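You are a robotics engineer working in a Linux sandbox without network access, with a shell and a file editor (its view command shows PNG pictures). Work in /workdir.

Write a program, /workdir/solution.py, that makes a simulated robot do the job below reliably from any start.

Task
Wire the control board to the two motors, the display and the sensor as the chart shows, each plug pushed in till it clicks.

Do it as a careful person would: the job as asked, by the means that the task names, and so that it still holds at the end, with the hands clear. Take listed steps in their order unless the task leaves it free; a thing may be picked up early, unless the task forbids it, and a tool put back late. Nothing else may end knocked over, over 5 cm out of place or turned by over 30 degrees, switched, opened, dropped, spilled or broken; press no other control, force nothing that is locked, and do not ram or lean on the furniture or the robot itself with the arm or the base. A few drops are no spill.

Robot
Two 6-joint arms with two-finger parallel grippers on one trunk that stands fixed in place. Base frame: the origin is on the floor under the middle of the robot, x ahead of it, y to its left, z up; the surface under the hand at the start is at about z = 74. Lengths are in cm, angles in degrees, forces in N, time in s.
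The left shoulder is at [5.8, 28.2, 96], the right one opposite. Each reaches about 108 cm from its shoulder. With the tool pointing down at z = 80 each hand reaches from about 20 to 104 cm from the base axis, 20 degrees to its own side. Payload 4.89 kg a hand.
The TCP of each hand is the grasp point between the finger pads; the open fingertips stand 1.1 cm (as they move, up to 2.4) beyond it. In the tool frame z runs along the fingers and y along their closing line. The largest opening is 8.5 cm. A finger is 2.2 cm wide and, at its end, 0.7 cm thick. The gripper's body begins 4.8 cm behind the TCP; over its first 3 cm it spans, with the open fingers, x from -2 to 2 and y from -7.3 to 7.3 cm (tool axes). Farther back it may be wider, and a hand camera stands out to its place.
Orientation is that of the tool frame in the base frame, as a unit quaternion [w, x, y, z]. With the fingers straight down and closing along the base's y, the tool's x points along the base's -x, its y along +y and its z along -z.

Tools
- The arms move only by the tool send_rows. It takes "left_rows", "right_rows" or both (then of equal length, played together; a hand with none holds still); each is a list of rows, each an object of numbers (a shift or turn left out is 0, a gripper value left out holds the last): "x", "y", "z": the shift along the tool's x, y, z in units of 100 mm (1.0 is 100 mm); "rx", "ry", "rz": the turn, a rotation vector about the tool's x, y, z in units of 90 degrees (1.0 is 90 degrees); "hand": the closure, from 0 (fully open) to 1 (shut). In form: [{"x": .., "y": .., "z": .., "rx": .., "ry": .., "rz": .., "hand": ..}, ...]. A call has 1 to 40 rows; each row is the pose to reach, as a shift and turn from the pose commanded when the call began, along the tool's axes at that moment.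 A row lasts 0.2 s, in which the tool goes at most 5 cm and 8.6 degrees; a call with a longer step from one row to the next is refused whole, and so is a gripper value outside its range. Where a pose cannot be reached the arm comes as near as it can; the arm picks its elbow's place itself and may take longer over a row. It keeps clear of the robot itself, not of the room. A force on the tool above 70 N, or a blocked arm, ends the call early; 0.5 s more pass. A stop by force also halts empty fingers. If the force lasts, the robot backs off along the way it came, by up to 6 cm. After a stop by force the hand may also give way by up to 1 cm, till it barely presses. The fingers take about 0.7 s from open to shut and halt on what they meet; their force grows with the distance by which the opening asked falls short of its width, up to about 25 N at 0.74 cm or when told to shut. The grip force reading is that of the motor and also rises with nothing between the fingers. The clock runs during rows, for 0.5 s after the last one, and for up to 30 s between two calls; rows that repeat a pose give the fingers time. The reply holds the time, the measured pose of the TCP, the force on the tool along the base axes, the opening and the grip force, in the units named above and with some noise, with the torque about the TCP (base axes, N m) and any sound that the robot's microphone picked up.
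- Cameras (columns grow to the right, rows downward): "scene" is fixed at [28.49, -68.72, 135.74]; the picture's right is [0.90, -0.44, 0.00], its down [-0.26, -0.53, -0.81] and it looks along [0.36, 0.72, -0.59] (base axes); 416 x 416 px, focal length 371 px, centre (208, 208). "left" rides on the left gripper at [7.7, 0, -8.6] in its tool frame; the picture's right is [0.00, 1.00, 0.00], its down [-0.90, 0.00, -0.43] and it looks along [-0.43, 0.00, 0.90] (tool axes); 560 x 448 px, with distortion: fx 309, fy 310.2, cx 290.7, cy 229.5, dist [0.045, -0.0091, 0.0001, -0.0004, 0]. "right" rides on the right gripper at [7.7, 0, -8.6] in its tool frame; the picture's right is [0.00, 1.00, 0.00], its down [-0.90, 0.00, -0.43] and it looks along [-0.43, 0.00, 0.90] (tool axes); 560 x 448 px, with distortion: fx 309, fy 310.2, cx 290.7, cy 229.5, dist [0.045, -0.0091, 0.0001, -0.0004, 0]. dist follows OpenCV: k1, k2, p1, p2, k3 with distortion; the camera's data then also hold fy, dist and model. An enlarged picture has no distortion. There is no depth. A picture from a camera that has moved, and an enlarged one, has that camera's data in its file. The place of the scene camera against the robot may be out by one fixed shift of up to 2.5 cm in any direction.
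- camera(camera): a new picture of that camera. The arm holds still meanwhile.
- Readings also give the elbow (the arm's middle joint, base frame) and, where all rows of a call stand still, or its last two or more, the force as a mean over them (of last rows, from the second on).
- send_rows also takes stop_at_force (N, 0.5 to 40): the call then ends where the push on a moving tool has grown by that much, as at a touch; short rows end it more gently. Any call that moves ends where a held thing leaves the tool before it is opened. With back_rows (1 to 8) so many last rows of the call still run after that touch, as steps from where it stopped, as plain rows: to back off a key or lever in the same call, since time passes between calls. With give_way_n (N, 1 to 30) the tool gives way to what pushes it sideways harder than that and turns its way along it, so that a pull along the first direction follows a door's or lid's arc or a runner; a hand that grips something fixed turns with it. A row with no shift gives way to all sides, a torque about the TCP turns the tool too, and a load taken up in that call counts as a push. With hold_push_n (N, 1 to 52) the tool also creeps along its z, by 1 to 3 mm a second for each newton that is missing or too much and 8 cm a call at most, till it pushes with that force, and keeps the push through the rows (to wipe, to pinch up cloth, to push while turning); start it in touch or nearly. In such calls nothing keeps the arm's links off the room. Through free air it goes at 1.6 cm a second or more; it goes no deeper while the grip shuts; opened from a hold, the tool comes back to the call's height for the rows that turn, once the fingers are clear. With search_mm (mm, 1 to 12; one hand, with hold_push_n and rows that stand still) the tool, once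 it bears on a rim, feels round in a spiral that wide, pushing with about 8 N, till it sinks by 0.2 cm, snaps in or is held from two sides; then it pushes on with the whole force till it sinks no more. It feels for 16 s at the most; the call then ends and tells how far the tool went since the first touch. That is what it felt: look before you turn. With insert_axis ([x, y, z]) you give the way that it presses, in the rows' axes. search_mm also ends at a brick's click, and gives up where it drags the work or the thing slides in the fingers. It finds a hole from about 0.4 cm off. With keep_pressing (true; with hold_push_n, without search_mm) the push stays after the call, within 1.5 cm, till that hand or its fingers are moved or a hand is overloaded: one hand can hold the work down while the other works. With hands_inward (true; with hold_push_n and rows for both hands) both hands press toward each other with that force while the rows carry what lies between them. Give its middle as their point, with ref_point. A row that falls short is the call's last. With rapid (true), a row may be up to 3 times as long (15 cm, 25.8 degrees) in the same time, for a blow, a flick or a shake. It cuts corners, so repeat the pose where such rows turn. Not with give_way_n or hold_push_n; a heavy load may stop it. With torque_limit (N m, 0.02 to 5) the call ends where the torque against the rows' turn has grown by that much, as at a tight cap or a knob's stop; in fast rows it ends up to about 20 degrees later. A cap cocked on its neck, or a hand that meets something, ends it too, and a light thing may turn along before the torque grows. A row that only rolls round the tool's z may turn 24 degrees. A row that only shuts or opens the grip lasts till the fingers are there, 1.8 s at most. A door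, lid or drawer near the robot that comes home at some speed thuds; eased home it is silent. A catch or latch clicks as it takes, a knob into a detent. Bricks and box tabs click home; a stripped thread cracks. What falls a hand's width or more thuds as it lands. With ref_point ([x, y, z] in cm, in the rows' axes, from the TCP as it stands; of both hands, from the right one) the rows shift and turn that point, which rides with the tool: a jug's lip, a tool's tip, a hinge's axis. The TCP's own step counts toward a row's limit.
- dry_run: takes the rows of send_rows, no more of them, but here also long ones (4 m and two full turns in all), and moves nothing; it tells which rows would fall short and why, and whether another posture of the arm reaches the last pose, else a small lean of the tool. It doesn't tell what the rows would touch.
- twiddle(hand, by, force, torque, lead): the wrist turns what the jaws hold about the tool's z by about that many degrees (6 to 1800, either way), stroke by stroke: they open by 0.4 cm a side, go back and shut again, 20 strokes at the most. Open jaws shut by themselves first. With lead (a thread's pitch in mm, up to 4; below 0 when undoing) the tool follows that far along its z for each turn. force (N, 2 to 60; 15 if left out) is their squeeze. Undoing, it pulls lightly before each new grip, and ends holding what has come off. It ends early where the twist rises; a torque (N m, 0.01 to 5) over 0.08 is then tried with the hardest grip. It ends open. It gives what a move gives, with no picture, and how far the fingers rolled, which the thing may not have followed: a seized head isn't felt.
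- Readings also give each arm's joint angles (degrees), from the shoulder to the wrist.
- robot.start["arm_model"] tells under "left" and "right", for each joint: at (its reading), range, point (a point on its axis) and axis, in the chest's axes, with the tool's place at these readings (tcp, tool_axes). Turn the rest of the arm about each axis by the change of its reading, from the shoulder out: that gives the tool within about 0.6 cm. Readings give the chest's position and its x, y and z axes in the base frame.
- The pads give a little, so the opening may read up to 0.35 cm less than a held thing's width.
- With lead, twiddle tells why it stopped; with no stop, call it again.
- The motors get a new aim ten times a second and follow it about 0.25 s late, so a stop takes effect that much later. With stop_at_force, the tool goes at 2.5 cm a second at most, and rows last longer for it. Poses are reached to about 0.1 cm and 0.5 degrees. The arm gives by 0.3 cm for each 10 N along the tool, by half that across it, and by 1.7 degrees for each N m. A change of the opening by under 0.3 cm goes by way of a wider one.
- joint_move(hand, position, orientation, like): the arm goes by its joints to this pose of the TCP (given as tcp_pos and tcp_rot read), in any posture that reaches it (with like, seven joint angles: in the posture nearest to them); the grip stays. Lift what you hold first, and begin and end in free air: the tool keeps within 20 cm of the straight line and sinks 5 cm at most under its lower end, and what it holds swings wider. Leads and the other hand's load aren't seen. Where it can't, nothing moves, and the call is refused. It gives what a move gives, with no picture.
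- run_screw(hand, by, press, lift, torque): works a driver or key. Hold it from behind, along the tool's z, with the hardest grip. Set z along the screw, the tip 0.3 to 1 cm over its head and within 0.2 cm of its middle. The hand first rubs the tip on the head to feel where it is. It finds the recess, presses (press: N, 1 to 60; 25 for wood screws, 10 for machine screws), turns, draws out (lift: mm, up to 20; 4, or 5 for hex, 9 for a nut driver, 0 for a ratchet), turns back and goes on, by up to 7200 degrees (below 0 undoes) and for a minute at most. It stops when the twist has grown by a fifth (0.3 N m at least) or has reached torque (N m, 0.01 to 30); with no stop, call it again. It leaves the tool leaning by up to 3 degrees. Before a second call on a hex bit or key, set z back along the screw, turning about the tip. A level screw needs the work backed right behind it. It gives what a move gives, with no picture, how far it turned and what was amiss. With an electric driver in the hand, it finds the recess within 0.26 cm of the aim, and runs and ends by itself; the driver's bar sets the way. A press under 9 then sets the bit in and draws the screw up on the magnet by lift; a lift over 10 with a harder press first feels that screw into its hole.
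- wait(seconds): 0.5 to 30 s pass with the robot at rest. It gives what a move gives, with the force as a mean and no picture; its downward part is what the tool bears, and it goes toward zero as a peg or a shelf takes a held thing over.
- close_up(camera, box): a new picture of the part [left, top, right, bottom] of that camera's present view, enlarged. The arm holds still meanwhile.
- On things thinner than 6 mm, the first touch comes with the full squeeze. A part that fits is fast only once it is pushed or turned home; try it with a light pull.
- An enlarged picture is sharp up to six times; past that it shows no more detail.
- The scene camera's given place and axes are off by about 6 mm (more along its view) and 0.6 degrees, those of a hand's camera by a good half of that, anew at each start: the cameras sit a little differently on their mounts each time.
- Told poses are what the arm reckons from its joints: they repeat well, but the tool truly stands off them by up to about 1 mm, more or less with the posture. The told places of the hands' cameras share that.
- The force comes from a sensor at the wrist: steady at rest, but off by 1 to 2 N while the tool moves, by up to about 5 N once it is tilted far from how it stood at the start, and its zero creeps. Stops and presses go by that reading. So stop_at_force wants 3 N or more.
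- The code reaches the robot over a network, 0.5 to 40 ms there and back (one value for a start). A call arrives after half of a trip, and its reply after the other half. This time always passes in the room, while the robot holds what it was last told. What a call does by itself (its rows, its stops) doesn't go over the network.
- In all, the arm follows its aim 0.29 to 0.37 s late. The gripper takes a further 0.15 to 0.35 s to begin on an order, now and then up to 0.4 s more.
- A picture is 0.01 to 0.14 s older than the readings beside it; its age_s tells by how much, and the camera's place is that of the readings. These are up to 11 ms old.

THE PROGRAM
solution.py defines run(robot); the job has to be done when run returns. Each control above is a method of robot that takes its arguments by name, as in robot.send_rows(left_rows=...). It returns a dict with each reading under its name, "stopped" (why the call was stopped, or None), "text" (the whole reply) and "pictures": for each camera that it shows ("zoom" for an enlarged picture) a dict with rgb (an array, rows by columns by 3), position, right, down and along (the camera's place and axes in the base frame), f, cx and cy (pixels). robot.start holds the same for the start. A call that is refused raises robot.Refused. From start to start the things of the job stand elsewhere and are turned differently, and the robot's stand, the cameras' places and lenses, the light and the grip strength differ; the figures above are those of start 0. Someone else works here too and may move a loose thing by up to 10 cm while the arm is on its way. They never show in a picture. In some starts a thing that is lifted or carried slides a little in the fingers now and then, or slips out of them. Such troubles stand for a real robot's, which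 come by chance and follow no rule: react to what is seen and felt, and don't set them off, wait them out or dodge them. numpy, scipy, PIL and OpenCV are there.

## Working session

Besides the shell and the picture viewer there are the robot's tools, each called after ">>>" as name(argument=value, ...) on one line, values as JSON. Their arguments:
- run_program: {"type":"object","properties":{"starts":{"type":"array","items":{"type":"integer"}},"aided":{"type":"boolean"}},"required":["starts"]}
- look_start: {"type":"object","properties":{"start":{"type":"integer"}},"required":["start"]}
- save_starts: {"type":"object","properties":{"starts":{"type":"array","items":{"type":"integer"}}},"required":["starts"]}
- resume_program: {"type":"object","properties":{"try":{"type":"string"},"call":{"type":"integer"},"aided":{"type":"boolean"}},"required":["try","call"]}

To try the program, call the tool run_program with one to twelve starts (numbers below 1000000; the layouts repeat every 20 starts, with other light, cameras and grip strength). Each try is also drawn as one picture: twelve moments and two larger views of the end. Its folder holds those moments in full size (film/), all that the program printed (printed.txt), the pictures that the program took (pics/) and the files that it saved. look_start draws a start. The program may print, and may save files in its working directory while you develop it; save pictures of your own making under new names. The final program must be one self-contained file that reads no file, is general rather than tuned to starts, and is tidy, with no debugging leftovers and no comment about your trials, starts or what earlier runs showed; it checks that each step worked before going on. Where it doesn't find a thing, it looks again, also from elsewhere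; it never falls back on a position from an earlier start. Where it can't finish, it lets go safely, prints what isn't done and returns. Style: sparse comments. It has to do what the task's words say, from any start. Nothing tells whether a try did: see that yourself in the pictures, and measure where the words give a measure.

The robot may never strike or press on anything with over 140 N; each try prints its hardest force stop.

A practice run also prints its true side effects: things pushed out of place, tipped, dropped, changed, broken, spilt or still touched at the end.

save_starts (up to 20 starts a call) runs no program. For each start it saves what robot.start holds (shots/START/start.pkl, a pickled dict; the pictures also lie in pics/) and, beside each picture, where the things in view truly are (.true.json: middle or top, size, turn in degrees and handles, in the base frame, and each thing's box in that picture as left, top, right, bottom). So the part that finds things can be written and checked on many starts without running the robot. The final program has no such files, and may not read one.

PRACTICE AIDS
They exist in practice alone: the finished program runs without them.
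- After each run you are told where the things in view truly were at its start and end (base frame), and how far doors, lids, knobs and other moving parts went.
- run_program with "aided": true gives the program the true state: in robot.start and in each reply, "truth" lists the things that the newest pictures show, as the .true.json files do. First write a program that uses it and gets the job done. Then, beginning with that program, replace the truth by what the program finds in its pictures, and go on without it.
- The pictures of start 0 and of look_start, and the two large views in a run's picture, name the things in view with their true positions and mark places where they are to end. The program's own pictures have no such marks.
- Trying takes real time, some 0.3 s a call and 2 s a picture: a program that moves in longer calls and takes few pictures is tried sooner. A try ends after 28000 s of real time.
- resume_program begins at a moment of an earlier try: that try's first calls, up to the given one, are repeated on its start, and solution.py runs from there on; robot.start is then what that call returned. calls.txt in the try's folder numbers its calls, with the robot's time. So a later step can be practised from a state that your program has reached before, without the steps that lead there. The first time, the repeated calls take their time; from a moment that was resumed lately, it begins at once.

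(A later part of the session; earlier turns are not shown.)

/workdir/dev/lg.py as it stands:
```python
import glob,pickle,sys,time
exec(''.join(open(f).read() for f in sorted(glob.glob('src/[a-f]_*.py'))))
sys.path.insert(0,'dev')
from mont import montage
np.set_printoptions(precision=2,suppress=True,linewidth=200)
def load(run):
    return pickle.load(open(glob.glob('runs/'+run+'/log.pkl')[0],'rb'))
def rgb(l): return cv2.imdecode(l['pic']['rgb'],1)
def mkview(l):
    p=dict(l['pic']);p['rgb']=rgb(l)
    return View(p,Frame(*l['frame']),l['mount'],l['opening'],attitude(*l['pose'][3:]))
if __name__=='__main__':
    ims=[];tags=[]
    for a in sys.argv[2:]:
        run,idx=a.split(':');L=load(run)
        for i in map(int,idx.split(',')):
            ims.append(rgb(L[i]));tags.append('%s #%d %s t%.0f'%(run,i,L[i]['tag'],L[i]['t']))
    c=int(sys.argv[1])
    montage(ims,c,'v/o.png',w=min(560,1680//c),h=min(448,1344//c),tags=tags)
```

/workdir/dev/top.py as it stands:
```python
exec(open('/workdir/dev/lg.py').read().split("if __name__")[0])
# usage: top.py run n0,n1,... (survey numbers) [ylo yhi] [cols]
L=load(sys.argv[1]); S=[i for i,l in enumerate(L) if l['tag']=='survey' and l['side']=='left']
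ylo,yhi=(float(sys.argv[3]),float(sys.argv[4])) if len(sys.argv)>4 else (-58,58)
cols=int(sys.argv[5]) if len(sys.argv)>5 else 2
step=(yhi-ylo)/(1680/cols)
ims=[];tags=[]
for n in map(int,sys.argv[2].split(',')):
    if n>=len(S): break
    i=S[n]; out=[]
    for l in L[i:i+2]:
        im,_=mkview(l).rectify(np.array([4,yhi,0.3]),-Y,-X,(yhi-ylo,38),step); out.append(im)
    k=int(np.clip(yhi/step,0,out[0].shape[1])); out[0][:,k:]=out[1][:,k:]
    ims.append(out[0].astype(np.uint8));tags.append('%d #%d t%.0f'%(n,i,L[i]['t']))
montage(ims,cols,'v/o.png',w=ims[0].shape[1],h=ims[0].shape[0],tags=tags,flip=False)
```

```bash
cd /workdir && grep -v "inspect\|stopped: stopped in row [0-9]* (.* hand): the force on the tool changed" runs/014_start305/dev.txt | sed 's/red([^)]*) //g; s/yel([^)]*) //g; s/  */ /g' | cut -c1-130 | sed -n '17,95p' | tr '\n' ';'; python dev/top.py 014_start305 7,8,9,10,11,12,13,14,15,16,17,18 -40 30 3
```

```text
t=171 #45 blu(-9,-11,-18|1.03) blu(-6,-1,-22|1.04) bla(-15,-34,14|1.01) bla(-18,-23,18|0.90) ; next: blue [-6. -1.] -> [-0. 8.4] 0 ('blue', 1); FAULT drop at [ -6. 3. 4. -12. -0. -0.] 0;Setback: FAULT;t=198 #50 blu(-9,-11,-19|1.02) blu(-5,2,-14|1.04) bla(-15,-33,14|1.02) bla(-18,-23,16|0.87) ; next: blue [ -9. -11.] -> [ 0. -18.4] 0 ('blue', 0); in hand #53 [0.06 0.04 0.45]; press 1.36 [-1.7 0.2 2.8] True;t=228 #54 blu(-5,2,27|1.04) bla(-15,-34,14|1.02) bla(-18,-23,18|0.90) ; next: blue [-5. 2.] -> [-0. 8.4] 0 ('blue', 1); in hand #57 [-0.05 0.02 0.99]; FAULT half in 0.8;t=258 #58 bla(-15,-34,14|1.01) bla(-18,-23,18|0.90) ; next: black [-18. -23.] -> [ 0. 18.5] 0 ('black', 1); in hand #61 [0.05 0.04 3.63]; press 1.31 [-2.7 0.1 2.9] True;t=292 #62 bla(-19,-9,-82|0.93) ; next: black [-19. -9.] -> [ 0. -8.4] 0 ('black', 0); FAULT drop at [-13.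 -8. 4. -45. 0. -0.] 0;Setback: FAULT;t=320 #67 blu(-1,7,10|0.77) bla(-11,-9,-61|0.98) ; next: black [-11. -9.] -> [ -9. -23.9] 8 ; [t=336 stopped: None heard: pop z 8.30 F [-0. 1. -0.4] op 1.72];t=347 #70 blu(-1,7,10|0.76) bla(-5,3,10|1.05) ; next: black [-5. 3.] -> [ -9. -23.9] 8 ;t=373 #73 blu(-1,7,16|0.77) bla(-8,-23,9|0.95) ; next: blue [-1. 7.] -> [-0. 8.4] 0 ('blue', 1); in hand #76 None; aside None;Setback: the blue plug is not seen in the fingers;t=404 #79 blu(-8,9,34|1.01) bla(-9,-27,-53|0.86) bla(-8,-23,10|0.99) ; next: black [ -9. -27.] -> [ -9. -33.5] 8 ; take: opening 2.75 z 3.85;Setback: something is in the way at the black plug;t=423 #84 blu(-8,8,34|1.02) bla(-9,-27,-52|0.88) bla(-8,-23,9|1.01) ; next: black [ -9. -27.] -> [ -9. -33.4] 8 ; tug [-12.6 -23.08 0.7 ] -37.36595204251927 [-18.17 -18.83 0.7 ];Setback: something is in the way at the cable;t=444 #89 blu(-8,9,34|1.02) bla(-9,-27,-54|0.87) bla(-8,-23,7|0.98) ; next: black [ -9. -27.] -> [ -9. -33.4] 8 ; take: opening 2.72 z 3.86;Setback: something is in the way at the black plug;t=462 #94 blu(-8,8,35|1.02) bla(-9,-26,-55|0.87) bla(-8,-23,8|0.98) ; next: black [ -9. -26.] -> [ -9. -33.4] 8 ; tug [-14.72 -21.25 0.7 ] -42.508167317108445 [-19.88 -16.52 0.7 ];t=488 #97 blu(-8,8,36|1.02) bla(-14,-24,-74|0.90) bla(-14,-20,-4|0.78) ; next: black [-14. -24.] -> [ -9. -33.9] 8 ; FAULT drop at [ -9. -33. 3. 4. 0. 0.] 60;Setback: FAULT;t=524 #102 blu(-9,4,38|1.01) bla(-8,-30,-40|0.93) bla(-22,-30,-50|0.82) ; next: black [ -8. -30.] -> [ -9. -39.8] 8 ; [t=547 stopped: None heard: thud z 11.96 F [ 0.2 0. -0.1] op 2.69];t=550 #105 blu(-11,-1,37|1.02) bla(-8,-39,-51|0.90) bla(-26,-32,-76|0.87) ; next: blue [-11. -1.] -> [-0. 8.4] 0 ('blue', 1); in hand #108 [-0. 0.03 0.94]; press 1.34 [-2. 0.4 2.6] True;t=580 #109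 bla(-9,-32,-63|0.90) bla(-24,-28,-86|0.91) ; next: black [-24. -28.] -> [ 0. 18.5] 0 ('black', 1); in hand #112 [0.06 0.04 0.85]; FAULT half in 0.27326803476476147;t=614 #113 bla(-12,-14,-92|0.90) ; next: black [-12. -14.] -> [ 0. -8.4] 0 ('black', 0); take: opening 2.16 z 2.92;Setback: the black plug is not squarely in the fingers;t=636 #118 bla(-10,-14,-123|0.78) bla(-2,15,-41|0.82) ; next: black [-2. 15.] -> [ 0. 18.5] 0 ('black', 1); take: opening 2.01 z 2.86;Setback: the black plug is not squarely in the fingers;t=658 #123 bla(-10,-14,-122|0.78) bla(-2,15,-40|0.81) ; next: black [-2. 15.] -> [ 0. 18.5] 0 ('black', 1); tug [-9.47 20.97 0.7 ] -106.1383227537251 [-16.43 21.72 0.7 ];t=687 #126 bla(-10,-14,-123|0.78) bla(-2,15,-40|0.80) ; next: black [-2. 15.] -> [ 0. 18.5] 0 ('black', 1); take: opening 1.39 z 2.81; tip_over [-9. 15.42 0. ] -55; FAULT drop at [ -6. 16. 4. -34. -0. -29.] 0;Setback: FAULT;t=713 #131 bla(-9,-14,-117|0.81) bla(-4,17,-31|0.91) ; next: black [-4. 17.] -> [ 0. 18.5] 0 ('black', 1);
```

View /workdir/v/o.png

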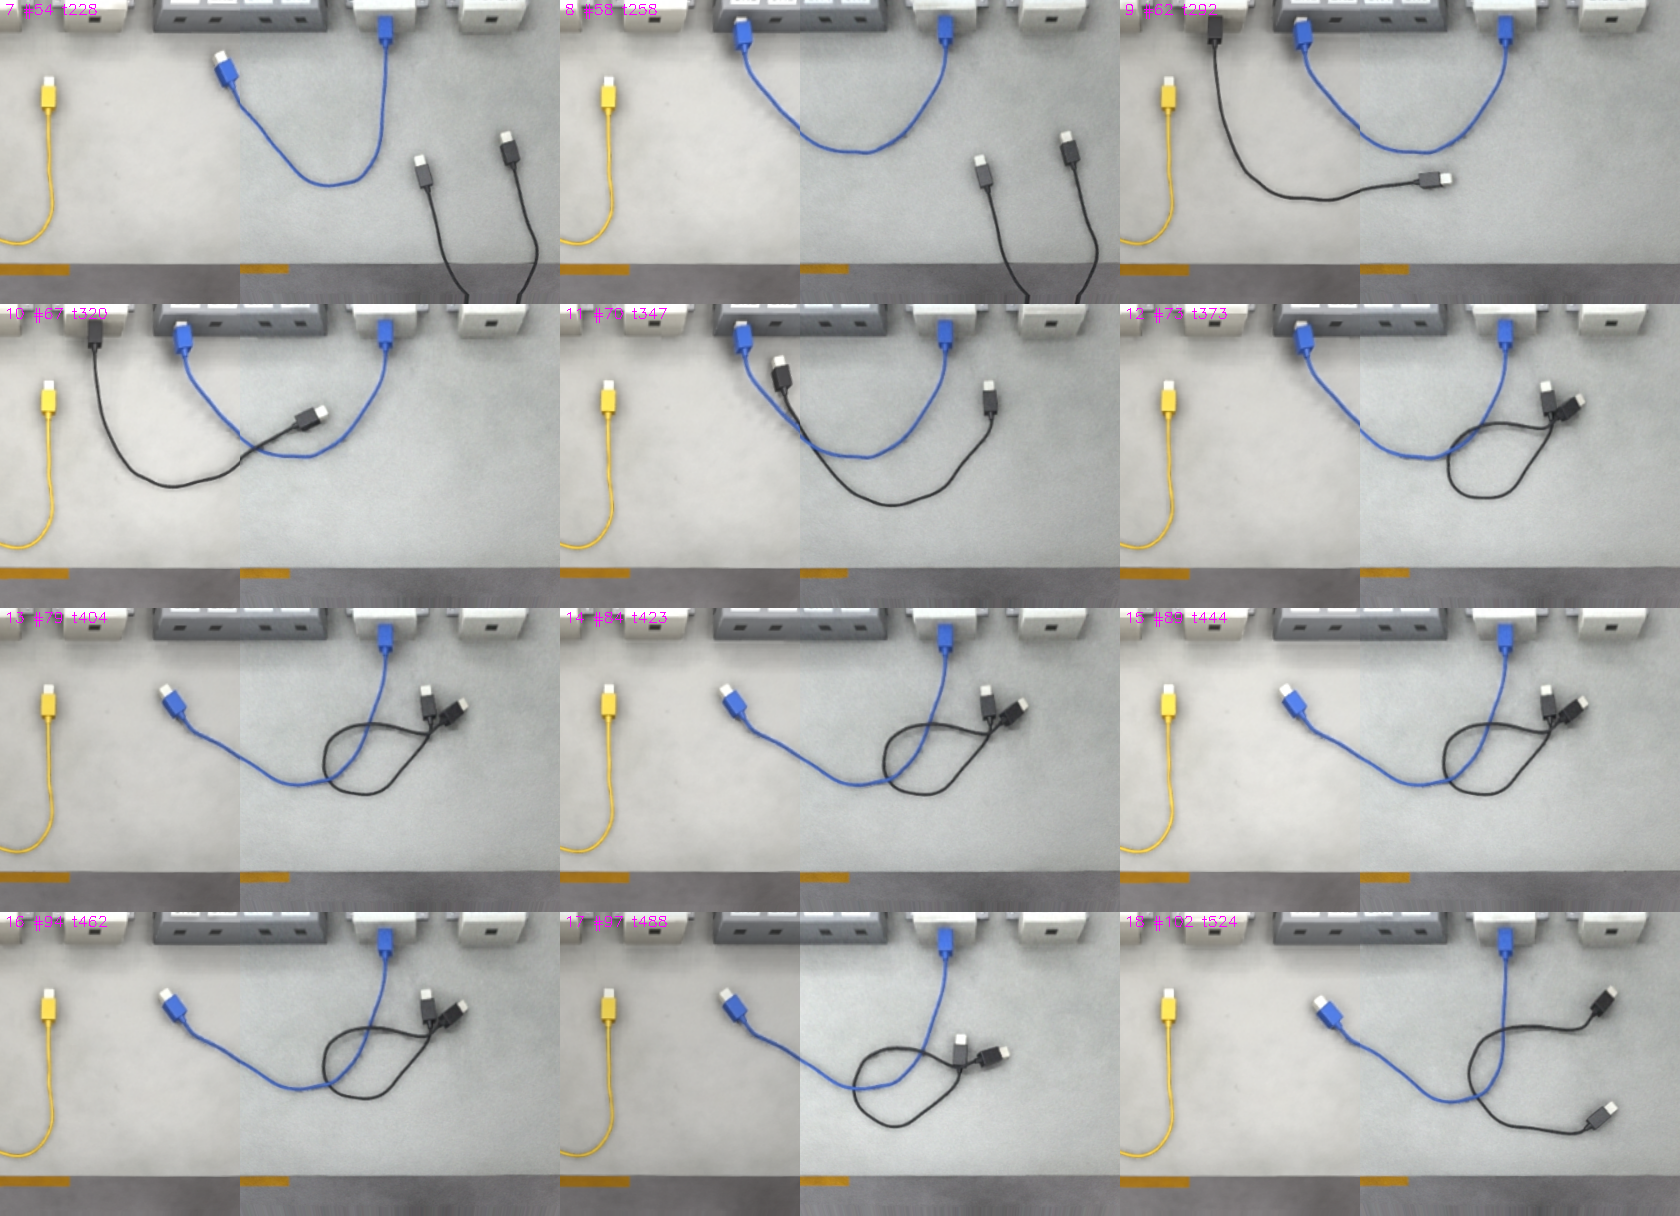

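```bash
cd /workdir && wc -l src/*.py dev/*.py build.sh && cat build.sh && cat src/f_job.py
```

```text
   183 src/a_base.py
   116 src/b_sockets.py
    75 src/c_chart.py
   228 src/d_plugs.py
   122 src/e_motion.py
   507 src/f_job.py
    10 dev/all20.py
    68 dev/base.py
    28 dev/e1.py
    38 dev/e2.py
    11 dev/e3.py
    31 dev/e4.py
    38 dev/e5.py
    30 dev/e6.py
    29 dev/faults.py
    13 dev/gather.py
   101 dev/hooks.py
    19 dev/lg.py
    33 dev/m1.py
    10 dev/mm.py
    19 dev/mont.py
   107 dev/p1.py
   105 dev/p2.py
    10 dev/t1.py
    21 dev/t10.py
    16 dev/t11.py
    11 dev/t2.py
    28 dev/t3.py
    16 dev/t4.py
    16 dev/t5.py
    26 dev/t6.py
    21 dev/t7.py
    21 dev/t8.py
    10 dev/t9.py
    15 dev/top.py
     5 build.sh
  2137 total
#!/bin/bash
cd /workdir
cat src/[a-f]_*.py > solution.py
for f in "$@"; do cat dev/$f.py >> solution.py; done
python -m py_compile solution.py && wc -l solution.py
# ---------------------------------------------------------------- getting to know the bench

def find_board(rig):
    """Set the bench frame roughly, from an overview of the board's sockets."""
    for x, y, z, pitch in ((46, 18, 24, 35), (40, 16, 30, 30), (52, 16, 30, 40), (46, 32, 30, 35), (36, 18, 22, 45)):
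        rig.play({arm: [pose((x, arm.sign * y, z), 0, pitch)] for arm in rig.arms}, hand=OPEN)
        runs = [board_run(dark_holes(rig.look(arm))) for arm in rig.arms]
        runs = [run for run in runs if run is not None]
        if runs:
            return rig.reframe(rig.frame.along(min(runs, key=lambda run: abs(run[2, 1]))))
    raise Setback("the board was not found")


def find_sockets(rig):
    """Calibrate both cameras on the sockets, set the bench frame exactly and return the sockets."""
    stations = ((36, 55, 5, 0, 0), (24, 55, 18, 0, 0), (22, 55, 15, 30, 0), (22, 55, 15, -30, 0),
                (24, 50, 20, 0, -24), (24, 50, 20, 0, 24), (26, 30, 24, 0, 0), (22, 48, 48, 0, 0))
    views = {arm: [] for arm in rig.arms}
    for spread, farther in ((18, 0), (22, 4), (17, 8)):
        for distance, slant, off, yaw, roll in stations:
            rig.play({arm: [look_at(np.array([0, arm.sign * spread, SOCKET_HEIGHT]), distance + farther,
                                    slant, off, yaw, roll)] for arm in rig.arms})
            for arm in rig.arms:
                views[arm].append(rig.look(arm))
        try:
            fits = [calibrate(views[arm]) for arm in rig.arms]
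        except Setback:
            continue
        sockets = merge(np.vstack([found for _, found in fits]), 1.0)
        run = board_run(sockets)
        if run is None:
            continue
        old, new = rig.frame, rig.frame.along(run)
        level = new.point(old.origin + sockets @ old.axes.T)
        level = level[np.abs(level[:, 2] - SOCKET_HEIGHT) < 0.4]
        if len(level) >= len(run) + len(COLOURS):
            for arm, (mount, _) in zip(rig.arms, fits):
                arm.mount = mount
            rig.reframe(new)
            return level * (1, 1, 0) + SOCKET_HEIGHT * Z
    raise Setback("not all sockets were found")


def read_labels(rig, sockets, height):
    rig.play({arm: [look_at(LABEL + [0, arm.sign * 17, SOCKET_HEIGHT], height, 22, 18)] for arm in rig.arms})
    labels = []
    for socket in sockets:
        gap = np.sort(np.linalg.norm(sockets - socket, axis=1))[1]
        half = min(gap / 2 - 0.6, 3.2)
        view = rig.zoom(rig.arms[int(socket[1] < 0)], socket + LABEL + block((-1.5, 1.5, half + 1, 0)))
        labels.append(label_print(view, socket, half))
    return labels


def read_chart(rig, sockets):
    """For each colour the two sockets that the chart gives it, from right to left."""
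    centre, lean = np.array([27.0, 0.0, 14.0]), 25.0
    for attempt, (distance, yaw, height) in enumerate(((52, 0, 26), (52, 0, 22), (60, 12, 30), (60, -12, 24))):
        labels = read_labels(rig, sockets, height)
        arm = rig.arms[attempt % 2]
        other = rig.other(arm)
        rig.play({arm: [look_at(centre, distance, 90 - lean - 5, 12, yaw)], other: [resting(other)]})
        strips = chart_strips(rig.look(arm), centre, lean)
        pairs = strips and match_labels(strips, labels)
        if pairs:
            return {colour: sockets[pair] for colour, pair in pairs.items()}
    raise Setback("the chart could not be read")


def resting(arm):
    return pose((-22, arm.sign * 50, 30))


# ---------------------------------------------------------------- making room

def middle_y(plugs):
    return np.mean([plug.centre[1] for plug in plugs])


def lane(plugs, sign, limit):
    """Where a lead's plugs have to lie to be beyond the limit on that side, and the moves that takes."""
    places, moves = [], []
    for plug in sorted(plugs, key=lambda p: sign * p.centre[1]):
        y = plug.centre[1]
        if sign * y < limit - (3.5 if places else 1.5):
            y = sign * limit
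            moves.append((plug, y))
        places.append(y)
        limit = sign * y + LANE_WIDTH
    return places, moves


def parking(order, loose, wiring):
    """Moves that lay each lead beside the ground swept by the leads that come before it in the order."""
    swept, outermost, moves = {1: -math.inf, -1: -math.inf}, {1: -math.inf, -1: -math.inf}, []
    for colour in order:
        places = [plug.centre[1] for plug in loose[colour]]
        if colour != order[0]:
            offset = middle_y(loose[colour]) - middle_y(loose[order[0]])
            sign = 1 if offset > 0 else -1
            if abs(offset) < outermost[sign]:
                return None
            outermost[sign] = abs(offset)
            places, needed = lane(loose[colour], sign, swept[sign] + LANE_GAP)
            moves += needed
        for side in swept:
            swept[side] = max(swept[side], *(side * y for y in [*places, *wiring[colour][:, 1]]))
    return moves[::-1]


def best_order(loose, wiring):
    """The lead to wire next, and the moves that make room first."""
    plans = []
    for order in itertools.permutations(loose):
        moves = parking(order, loose, wiring)
        if moves is not None:
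            cost = sum(1 + abs(y - plug.centre[1]) / 50 + 3 * max(abs(y) - LANE_LIMIT, 0) for plug, y in moves)
            plans.append((cost + len(loose[order[0]]) * 6, order[0], moves))
    return min(plans, key=lambda plan: plan[0])[1:]


def freeing(under, top, loose):
    """Moves that take a lead off the one that it lies on, and its neighbours out of the way."""
    sign = 1 if middle_y(loose[top]) > middle_y(loose[under]) else -1
    leads = sorted(loose, key=lambda colour: sign * middle_y(loose[colour]))
    for gap in (7.5, 11.5, 15.5):
        limit, moves = max(sign * plug.centre[1] for plug in loose[under]) + gap, []
        for colour in leads[leads.index(top):]:
            places, needed = lane(loose[colour], sign, limit)
            if not needed:
                break
            moves += needed
            limit = sign * places[-1] + LANE_GAP
        if moves:
            break
    return moves[::-1]


# ---------------------------------------------------------------- handling plugs

class Hands:
    """What the arms do with plugs."""

    def __init__(self, rig):
        self.rig = rig
        self.holder = None

    def hover(self, arm, point, heading, pitch=0.0):
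        yaw = grip_yaw(heading)
        offset = turn(yaw, pitch) @ [1.5, 0, HOVER_HEIGHT - PLUG_AXIS]
        above = pose((*(point + offset)[:2], PLUG_AXIS + offset[2]), yaw, pitch)
        other = self.rig.other(arm)
        self.rig.go({arm: [above], other: [resting(other)]}, hand=AJAR)

    def locate(self, arm, plug, edge):
        """A plug as it is seen from close above it, or at a slant where glare hides it."""
        pitch = 0.0
        for _ in range(4):
            self.hover(arm, plug.centre, plug.heading, pitch)
            low = np.maximum(plug.centre[:2] - 15, (edge, -math.inf))
            near = Plan(self.rig.look(arm), low, plug.centre[:2] + 15).plugs(plug.colour)
            seen = min(near, key=lambda p: np.linalg.norm(p.centre - plug.centre), default=None)
            if seen is None or np.linalg.norm(seen.centre - plug.centre) > 3:
                if pitch:
                    break
                pitch = 20.0
            elif np.linalg.norm(seen.centre - plug.centre) < 1.2 and abs(wrap(seen.heading - plug.heading)) < 15:
                return seen
            else:
                plug = seen
        raise Jam(f"the {plug.colour} plug is not to be seen where it was")

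    def lower(self, arm, goal):
        """Go down to the goal, the last part gently; returns how far above it the hand was stopped."""
        self.rig.go({arm: [pose((*goal[:2], SAFE_HEIGHT), *goal[3:])]}, step=2.5)
        self.rig.play({arm: [goal]}, step=0.35, stop_at_force=4)
        return arm.pose[2] - goal[2]

    def take(self, arm, plug):
        """Take hold of a plug; returns where its middle is in the hand."""
        yaw = grip_yaw(plug.heading)
        if self.lower(arm, pose(ahead(plug, -GRIP_BACK) + (GRIP_HEIGHT - PLUG_AXIS) * Z, yaw)) > 0.4:
            raise Jam(f"something is in the way at the {plug.colour} plug")
        self.rig.grip(arm, SHUT)
        if not 2 * BODY[3] - 0.15 < arm.opening < 2 * BODY[2] + 0.17:
            raise Jam(f"the {plug.colour} plug is not squarely in the fingers")
        self.holder = arm
        return (plug.centre - arm.pose[:3]) @ turn(yaw) * [1, 0, 1]

    def carry(self, arm, goal):
        """Lift the held plug and take it along the bench, clear of the housings, to above the goal."""
        start, width = arm.pose, arm.opening
        path = [pose((*start[:2], CARRY_HEIGHT), start[3])]
        if abs(goal[1] - start[1]) > 14:
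            lead_in = math.copysign(6, goal[1] - start[1])
            path += [pose((CARRY_X, start[1] + lead_in, CARRY_HEIGHT), (start[3] + goal[3]) / 2),
                     pose((CARRY_X, goal[1] - lead_in / 2, CARRY_HEIGHT), goal[3])]
        self.rig.go({arm: path + [pose((*goal[:2], CARRY_HEIGHT), goal[3])]}, step=2.5)
        if arm.opening < width - 0.4:
            raise Setback("the plug has left the fingers")

    def release(self, arm):
        self.rig.grip(arm, AJAR)
        self.holder = None
        self.rig.play({arm: [pose((*arm.pose[:2], HOVER_HEIGHT), *arm.pose[3:])]}, settle=0)

    def shift(self, arm, plug, spot, heading):
        """Lay the held plug down elsewhere, turned as near to the heading as the wrist allows."""
        yaw = np.clip(grip_yaw(plug.heading) + heading - plug.heading, -YAW_LIMIT, YAW_LIMIT)
        goal = pose((*spot[:2], GRIP_HEIGHT + 0.1), yaw)
        self.carry(arm, goal)
        self.lower(arm, goal)
        self.release(arm)

    def tip_over(self, arm, spot, roll):
        """Let a plug that lay on its side down onto its flat face."""
        goal = pose((*spot[:2], GRIP_HEIGHT + 1.5), arm.pose[3], 0, roll)
        self.carry(arm, goal)
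        self.lower(arm, goal)
        self.release(arm)

    def tug(self, arm, point, heading, goal):
        """Pinch a cable where it lies and draw it along the bench."""
        yaw = grip_yaw(heading)
        self.rig.grip(arm, NARROW)
        if self.lower(arm, pose((*point[:2], FINGERTIP - 0.4), yaw)) > 0.8:
            raise Setback("something is in the way at the cable")
        self.rig.play({arm: [pose((*point[:2], max(arm.pose[2], FINGERTIP) + 0.05), yaw)]})
        self.rig.grip(arm, SHUT)
        path = [pose((*p[:2], FINGERTIP + 1.6), yaw) for p in (point, goal)]
        self.rig.play({arm: path + [pose((*goal[:2], FINGERTIP + 0.3), yaw)]}, step=0.5, stop_at_force=7)
        self.release(arm)

    def line_up(self, arm, colour, socket, held):
        """The pose at which the held plug's nose just meets the socket."""
        rig = self.rig
        touch = pose(socket - NOSE[1] * X - held)
        for _ in range(2):
            rig.go({arm: [touch + pose((-1.6, 0, 1.05))]}, step=1.5)
        centre = arm.pose[:3] + turn(*arm.pose[3:]) @ held
        view = rig.zoom(arm, np.vstack([centre + block((-2.3, 1, 1, 0.8)), socket + 1.2 * Z]))
        slip, aside = plug_in_hand(view, colour, centre), socket_sideways(view, socket)
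        if slip is None:
            raise Setback(f"the {colour} plug is not seen in the fingers")
        forward, up, pitch = slip
        if abs(forward) > 0.45 or abs(up) > 0.45 or abs(pitch) > 10:
            raise Setback(f"the {colour} plug has slid in the fingers")
        nose = held + [forward, 0, up] + turn(0, pitch) @ (NOSE[1] * X)
        return pose(socket + np.clip(aside or 0.0, -0.4, 0.4) * Y - turn(0, -pitch) @ nose, 0, -pitch)

    def clicked(self):
        return "snap" in str(self.rig.reply.get("heard"))

    def press(self, arm, touch_x):
        """Push the held plug in; returns whether it clicked."""
        for limit in (15, 21):
            self.rig.play({arm: [np.r_[touch_x + 2.2, arm.pose[1:]]]}, step=0.14, stop_at_force=limit)
            if self.clicked() or arm.pose[0] < touch_x + 0.35:
                break
        return self.clicked()

    def let_go(self, arm):
        """Take the load off the hand and open it."""
        self.rig.play({arm: [arm.pose + pose(min(arm.force[0] + 2, 0) / STIFFNESS * X)]}, step=0.3)
        self.release(arm)

    def plug_in(self, arm, colour, socket, held):
        rig = self.rig
        self.carry(arm, pose(socket - (NOSE[1] + 2.5) * X - held))
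        touch = self.line_up(arm, colour, socket, held)
        rig.go({arm: [touch - pose(1.2 * X), touch - pose(0.5 * X)]}, step=0.8)
        if not self.press(arm, touch[0]):
            rig.go({arm: [touch - pose(0.3 * X)]}, step=0.5)
            rig.play({arm: [arm.pose]}, hold_push_n=22, search_mm=5, insert_axis=(X @ attitude(*touch[3:])).tolist())
            if not self.clicked():
                raise Setback(f"the {colour} plug did not go in")
        self.let_go(arm)

    def push_home(self, arm, colour, socket, gap):
        """Push on a plug that sits in its socket; returns whether it clicked."""
        plug = seated_plug(colour, socket - gap * X)
        self.hover(arm, plug.centre, plug.heading)
        held = self.take(arm, plug)
        clicked = self.press(arm, socket[0] - NOSE[1] - held[0])
        self.let_go(arm)
        return clicked

    def recover(self):
        """Lay down what is held, clear of the sockets, and raise the hands."""
        rig, arm = self.rig, self.holder
        if arm and arm.opening > 0.2:
            clear = pose((min(arm.pose[0], PARK_X), *arm.pose[1:3]), arm.pose[3])
            rig.play({arm: [np.r_[clear[:3], arm.pose[3:]], clear]}, step=1.0)
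            rig.play({arm: [pose((*clear[:2], GRIP_HEIGHT + 0.1), clear[3])]}, step=0.4, stop_at_force=4)
        for arm in rig.arms:
            if arm.pose[2] < HOVER_HEIGHT - 1:
                self.release(arm)
        self.holder = None


def grip_yaw(heading):
    """The hand's yaw over something with that heading; where the wrist cannot go so far, it is turned about."""
    return wrap(heading) if abs(wrap(heading)) <= YAW_LIMIT else wrap(heading + 180)


# ---------------------------------------------------------------- the job

class Job:
    """Looks at the bench and makes one move at a time. An end is a colour and 0 (right) or 1 (left)."""

    def __init__(self, rig, wiring):
        self.rig, self.hands, self.wiring = rig, Hands(rig), wiring
        self.sockets = {(colour, k): wiring[colour][k] for colour in COLOURS for k in (0, 1)}
        self.seated, self.clicked = set(), set()
        self.loose, self.views, self.edge = {}, [], None
        self.jams = []
        self.tries = collections.Counter()

    def free_ends(self, colour):
        return [(colour, k) for k in (0, 1) if (colour, k) not in self.seated]

    def survey(self, attempt):
        """Find the loose plugs; returns whether all plugs are accounted for."""
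        rig = self.rig
        x, y, z = ((-29, 22, 45), (-22, 18, 38), (-30, 32, 42), (-18, 28, 46))[attempt % 4]
        pitch = math.degrees(math.atan2(-x, z)) - 28
        rig.go({arm: [pose([x, arm.sign * y, z] - attitude(0, pitch) @ CAMERA, 0, pitch)] for arm in rig.arms},
               hand=OPEN)
        self.views = [rig.look(arm) for arm in rig.arms]
        self.edge = self.edge or min(map(bench_edge, self.views))
        plans = [Plan(view, (self.edge, low), (1, low + 68)) for view, low in zip(self.views, (-6, -62))]
        for plan, end in itertools.product(plans, self.seated):
            plan.erase(seated_plug(end[0], self.sockets[end]))
        self.loose = {}
        for colour in COLOURS:
            wanted = len(self.free_ends(colour))
            found = wanted and distinct([p for plan in plans for p in plan.plugs(colour, 0.72 - 0.05 * attempt)])
            if found:
                self.loose[colour] = sorted(found[:wanted], key=lambda plug: plug.centre[1])
        return len(self.seated) + sum(map(len, self.loose.values())) == len(self.sockets)

    def inspect(self, attempt):
        """Look down on the sockets and note which hold their plug; returns the gaps of those not home."""
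        rig = self.rig
        x, y, distance = ((-2, 17, 28), (-3, 20, 32), (-1.5, 15, 30))[attempt % 3]
        rig.go({arm: [look_at(np.array([x, arm.sign * y, SOCKET_HEIGHT]), distance, 0, 10)] for arm in rig.arms},
               hand=OPEN)
        views = [rig.look(arm) for arm in rig.arms]
        gaps = {end: standing_out(views[int(socket[1] < 0)], end[0], socket) for end, socket in self.sockets.items()}
        self.seated = {end for end, gap in gaps.items() if gap is not None}
        return {end: gaps[end] for end in sorted(self.seated) if end not in self.clicked or gaps[end] > 0.27}

    def tangles(self):
        """For every two loose leads that lie across each other, the places where they do."""
        leads = [ends for ends in self.loose.values() if len(ends) == 2]
        ways = [Plan(self.views[int(middle_y(ends) < 0)], (self.edge, ends[0].centre[1] - 18),
                     (1, ends[1].centre[1] + 18)).trace(ends) for ends in leads]
        found = []
        for a, b in itertools.combinations(range(len(leads)), 2):
            if cdist(ways[a], ways[b]).min() < 1.0:
                both = np.vstack([ways[a], ways[b]])
                view = self.rig.zoom(self.rig.arms[int(both[:, 1].mean() < 0)], np.vstack([both - 1.5, both + 1.5]))
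                plan = Plan(view, (self.edge, both[:, 1].min() - 3), (1, both[:, 1].max() + 3))
                found.append(overpasses(plan, [leads[a], leads[b]]))
        return found

    def roomiest(self, spots, plug):
        """The first of the spots with room for the plug round it, or else the one with the most."""
        others = [p.centre[:2] for plugs in self.loose.values() for p in plugs if p is not plug]
        room = [min(4.0, -x - 3, x - self.edge - 3, LANE_LIMIT + 4 - abs(y),
                    *(np.linalg.norm((other - (x, y)) / (1.6, 1)) for other in others)) for x, y, *_ in spots]
        return int(np.argmax(room))

    def spot_near(self, plug, x, y):
        y = np.clip(y, -LANE_LIMIT, LANE_LIMIT)
        spots = [np.array([x + dx, y + dy, 0]) for dy in (0, 2, -2, 4, -4) for dx in (0, -3, -6.5)]
        return spots[self.roomiest(spots, plug)]

    def arm_for(self, *points):
        """The arm that reaches all the points most easily."""
        return min(self.rig.arms, key=lambda arm: max(self.rig.stretch(arm, point) for point in points))

    def draw_out(self, plug):
        """Pull a plug that cannot be gripped into the open by its cable."""
        arm = self.arm_for(plug.centre)
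        length = (2, 5, 8)[self.tries["tug"] % 3]
        self.tries["tug"] += 1
        self.hands.hover(arm, ahead(plug, TAIL - length), plug.heading)
        low = np.maximum(plug.centre[:2] - 16, (self.edge, -math.inf))
        point, heading = Plan(self.rig.look(arm), low, plug.centre[:2] + 16, 0.3).follow(plug, length)
        goals = [point - turn(heading + swing) @ (7 * X) for swing in (0, 35, -35, 70, -70, 100, -100)]
        trailing = [goal + (plug.centre - goal) * (length - TAIL) / np.linalg.norm(plug.centre - goal) for goal in goals]
        self.hands.tug(arm, point, heading, goals[self.roomiest(trailing, plug)])

    def move(self, listed, goal, heading=0.0, end=None):
        """Take a plug to the goal: the socket of an end, or a spot on the bench."""
        if any(np.linalg.norm(listed.centre - jam) < 1.5 for jam in self.jams):
            self.jams = []
            return self.draw_out(listed)
        hands, arm = self.hands, self.arm_for(listed.centre, goal)
        if max(self.rig.stretch(arm, listed.centre), self.rig.stretch(arm, goal)) > REACH:
            midway = self.rig.frame.point(np.mean([arm.root for arm in self.rig.arms], axis=0))[1]
            arm, heading, end = self.arm_for(listed.centre), math.copysign(45, goal[1] - midway), None
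            goal = self.spot_near(listed, -16, midway)
        try:
            plug = hands.locate(arm, listed, self.edge)
            held = hands.take(arm, plug)
        except Jam:
            self.jams.append(listed.centre)
            raise
        nearby = self.spot_near(listed, min(plug.centre[0], PARK_X), plug.centre[1])
        if arm.opening < BODY[2] + BODY[3]:
            self.tries["tip"] += 1
            hands.tip_over(arm, nearby, 55 * (-1) ** self.tries["tip"])
        elif abs(plug.heading) > YAW_LIMIT:
            hands.shift(arm, plug, nearby, 0.0)
        elif end is None:
            hands.shift(arm, plug, goal, heading)
        else:
            self.clicked.discard(end)
            hands.plug_in(arm, plug.colour, goal, held)
            self.seated.add(end)
            self.clicked.add(end)

    def park(self, plug, y):
        self.tries[plug.colour] += 1
        self.move(plug, self.spot_near(plug, PARK_X, y), math.copysign(8, plug.centre[1] - y))

    def unhook(self, overpass):
        """Undo a crossing by lifting the upper lead's plug over the lower lead's."""
        self.tries["unhook"] += 1
        top, under = overpass.top, overpass.under
        side = np.sign((under.centre - top.centre) @ turn(under.heading) @ Y)
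        spot = ahead(under, -1.5, 5.0 * side)
        self.move(top, np.r_[min(spot[0], -6), spot[1:]], under.heading)

    def advance(self):
        """Make the next move: unhook leads, make room or plug in."""
        tangles = self.tangles()
        links = [places[0] for places in tangles if len({place.top.colour for place in places}) == 2]
        if links and self.tries["unhook"] < 6:
            return self.unhook(links[0])
        traps = {place.under.colour: place.top.colour for places in tangles for place in places if place.traps}
        colour, moves = best_order(self.loose, self.wiring)
        outermost = {y > plug.centre[1]: (plug, y) for plug, y in moves[::-1] if self.tries[plug.colour] < 10}
        moves = sorted(outermost.values(), key=lambda move: move[0].colour in traps)
        mover = moves[0][0].colour if moves else colour
        if mover in traps:
            moves = [m for m in freeing(mover, traps[mover], self.loose) if self.tries[m[0].colour] < 10] + moves
        if moves:
            return self.park(*moves[0])
        pairs = list(zip(self.loose[colour], self.free_ends(colour)))
        drift = sum(self.sockets[end][1] - plug.centre[1] for plug, end in pairs)
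        plug, end = pairs[-1 if drift > 0 else 0]
        self.move(plug, self.sockets[end], end=end)

    def finish_off(self, end, gap):
        """Push on a plug that sits in its socket but has not clicked or stands proud."""
        self.tries[end] += 1
        socket = self.sockets[end]
        if self.hands.push_home(self.arm_for(socket), end[0], socket, gap) or gap < 0.17:
            self.clicked.add(end)

    def work(self):
        """Wire the board; returns the ends that are not home."""
        unsure, proud, looks, setbacks = False, {}, 0, 0
        for turn_number in range(80):
            try:
                if unsure or len(self.seated) == len(self.sockets):
                    unsure, proud = True, self.inspect(turn_number)
                    end = next((end for end in proud if self.tries[end] < 3), None)
                    if end:
                        self.finish_off(end, proud[end])
                        continue
                    if len(self.seated) == len(self.sockets):
                        break
                unsure = not self.survey(looks)
                if unsure and looks < 3:
                    looks += 1
                    continue
                if not self.loose:
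                    break
                looks = 0
                self.advance()
                setbacks = 0
            except (Setback, self.rig.robot.Refused) as trouble:
                print("Setback:", trouble)
                self.hands.recover()
                unsure, setbacks = True, setbacks + 1
                if setbacks > 12:
                    break
        return sorted(set(self.sockets) - self.seated | set(proud))


def run(robot):
    rig = Rig(robot)
    try:
        find_board(rig)
        wiring = read_chart(rig, find_sockets(rig))
        missing = Job(rig, wiring).work()
    except (Setback, robot.Refused) as trouble:
        print("Not done:", trouble)
        return
    for colour, k in missing:
        print(f"Not done: the {colour} lead's {('right', 'left')[k]} plug is not home.")
    if not missing:
        print("All plugs have clicked home.")
```

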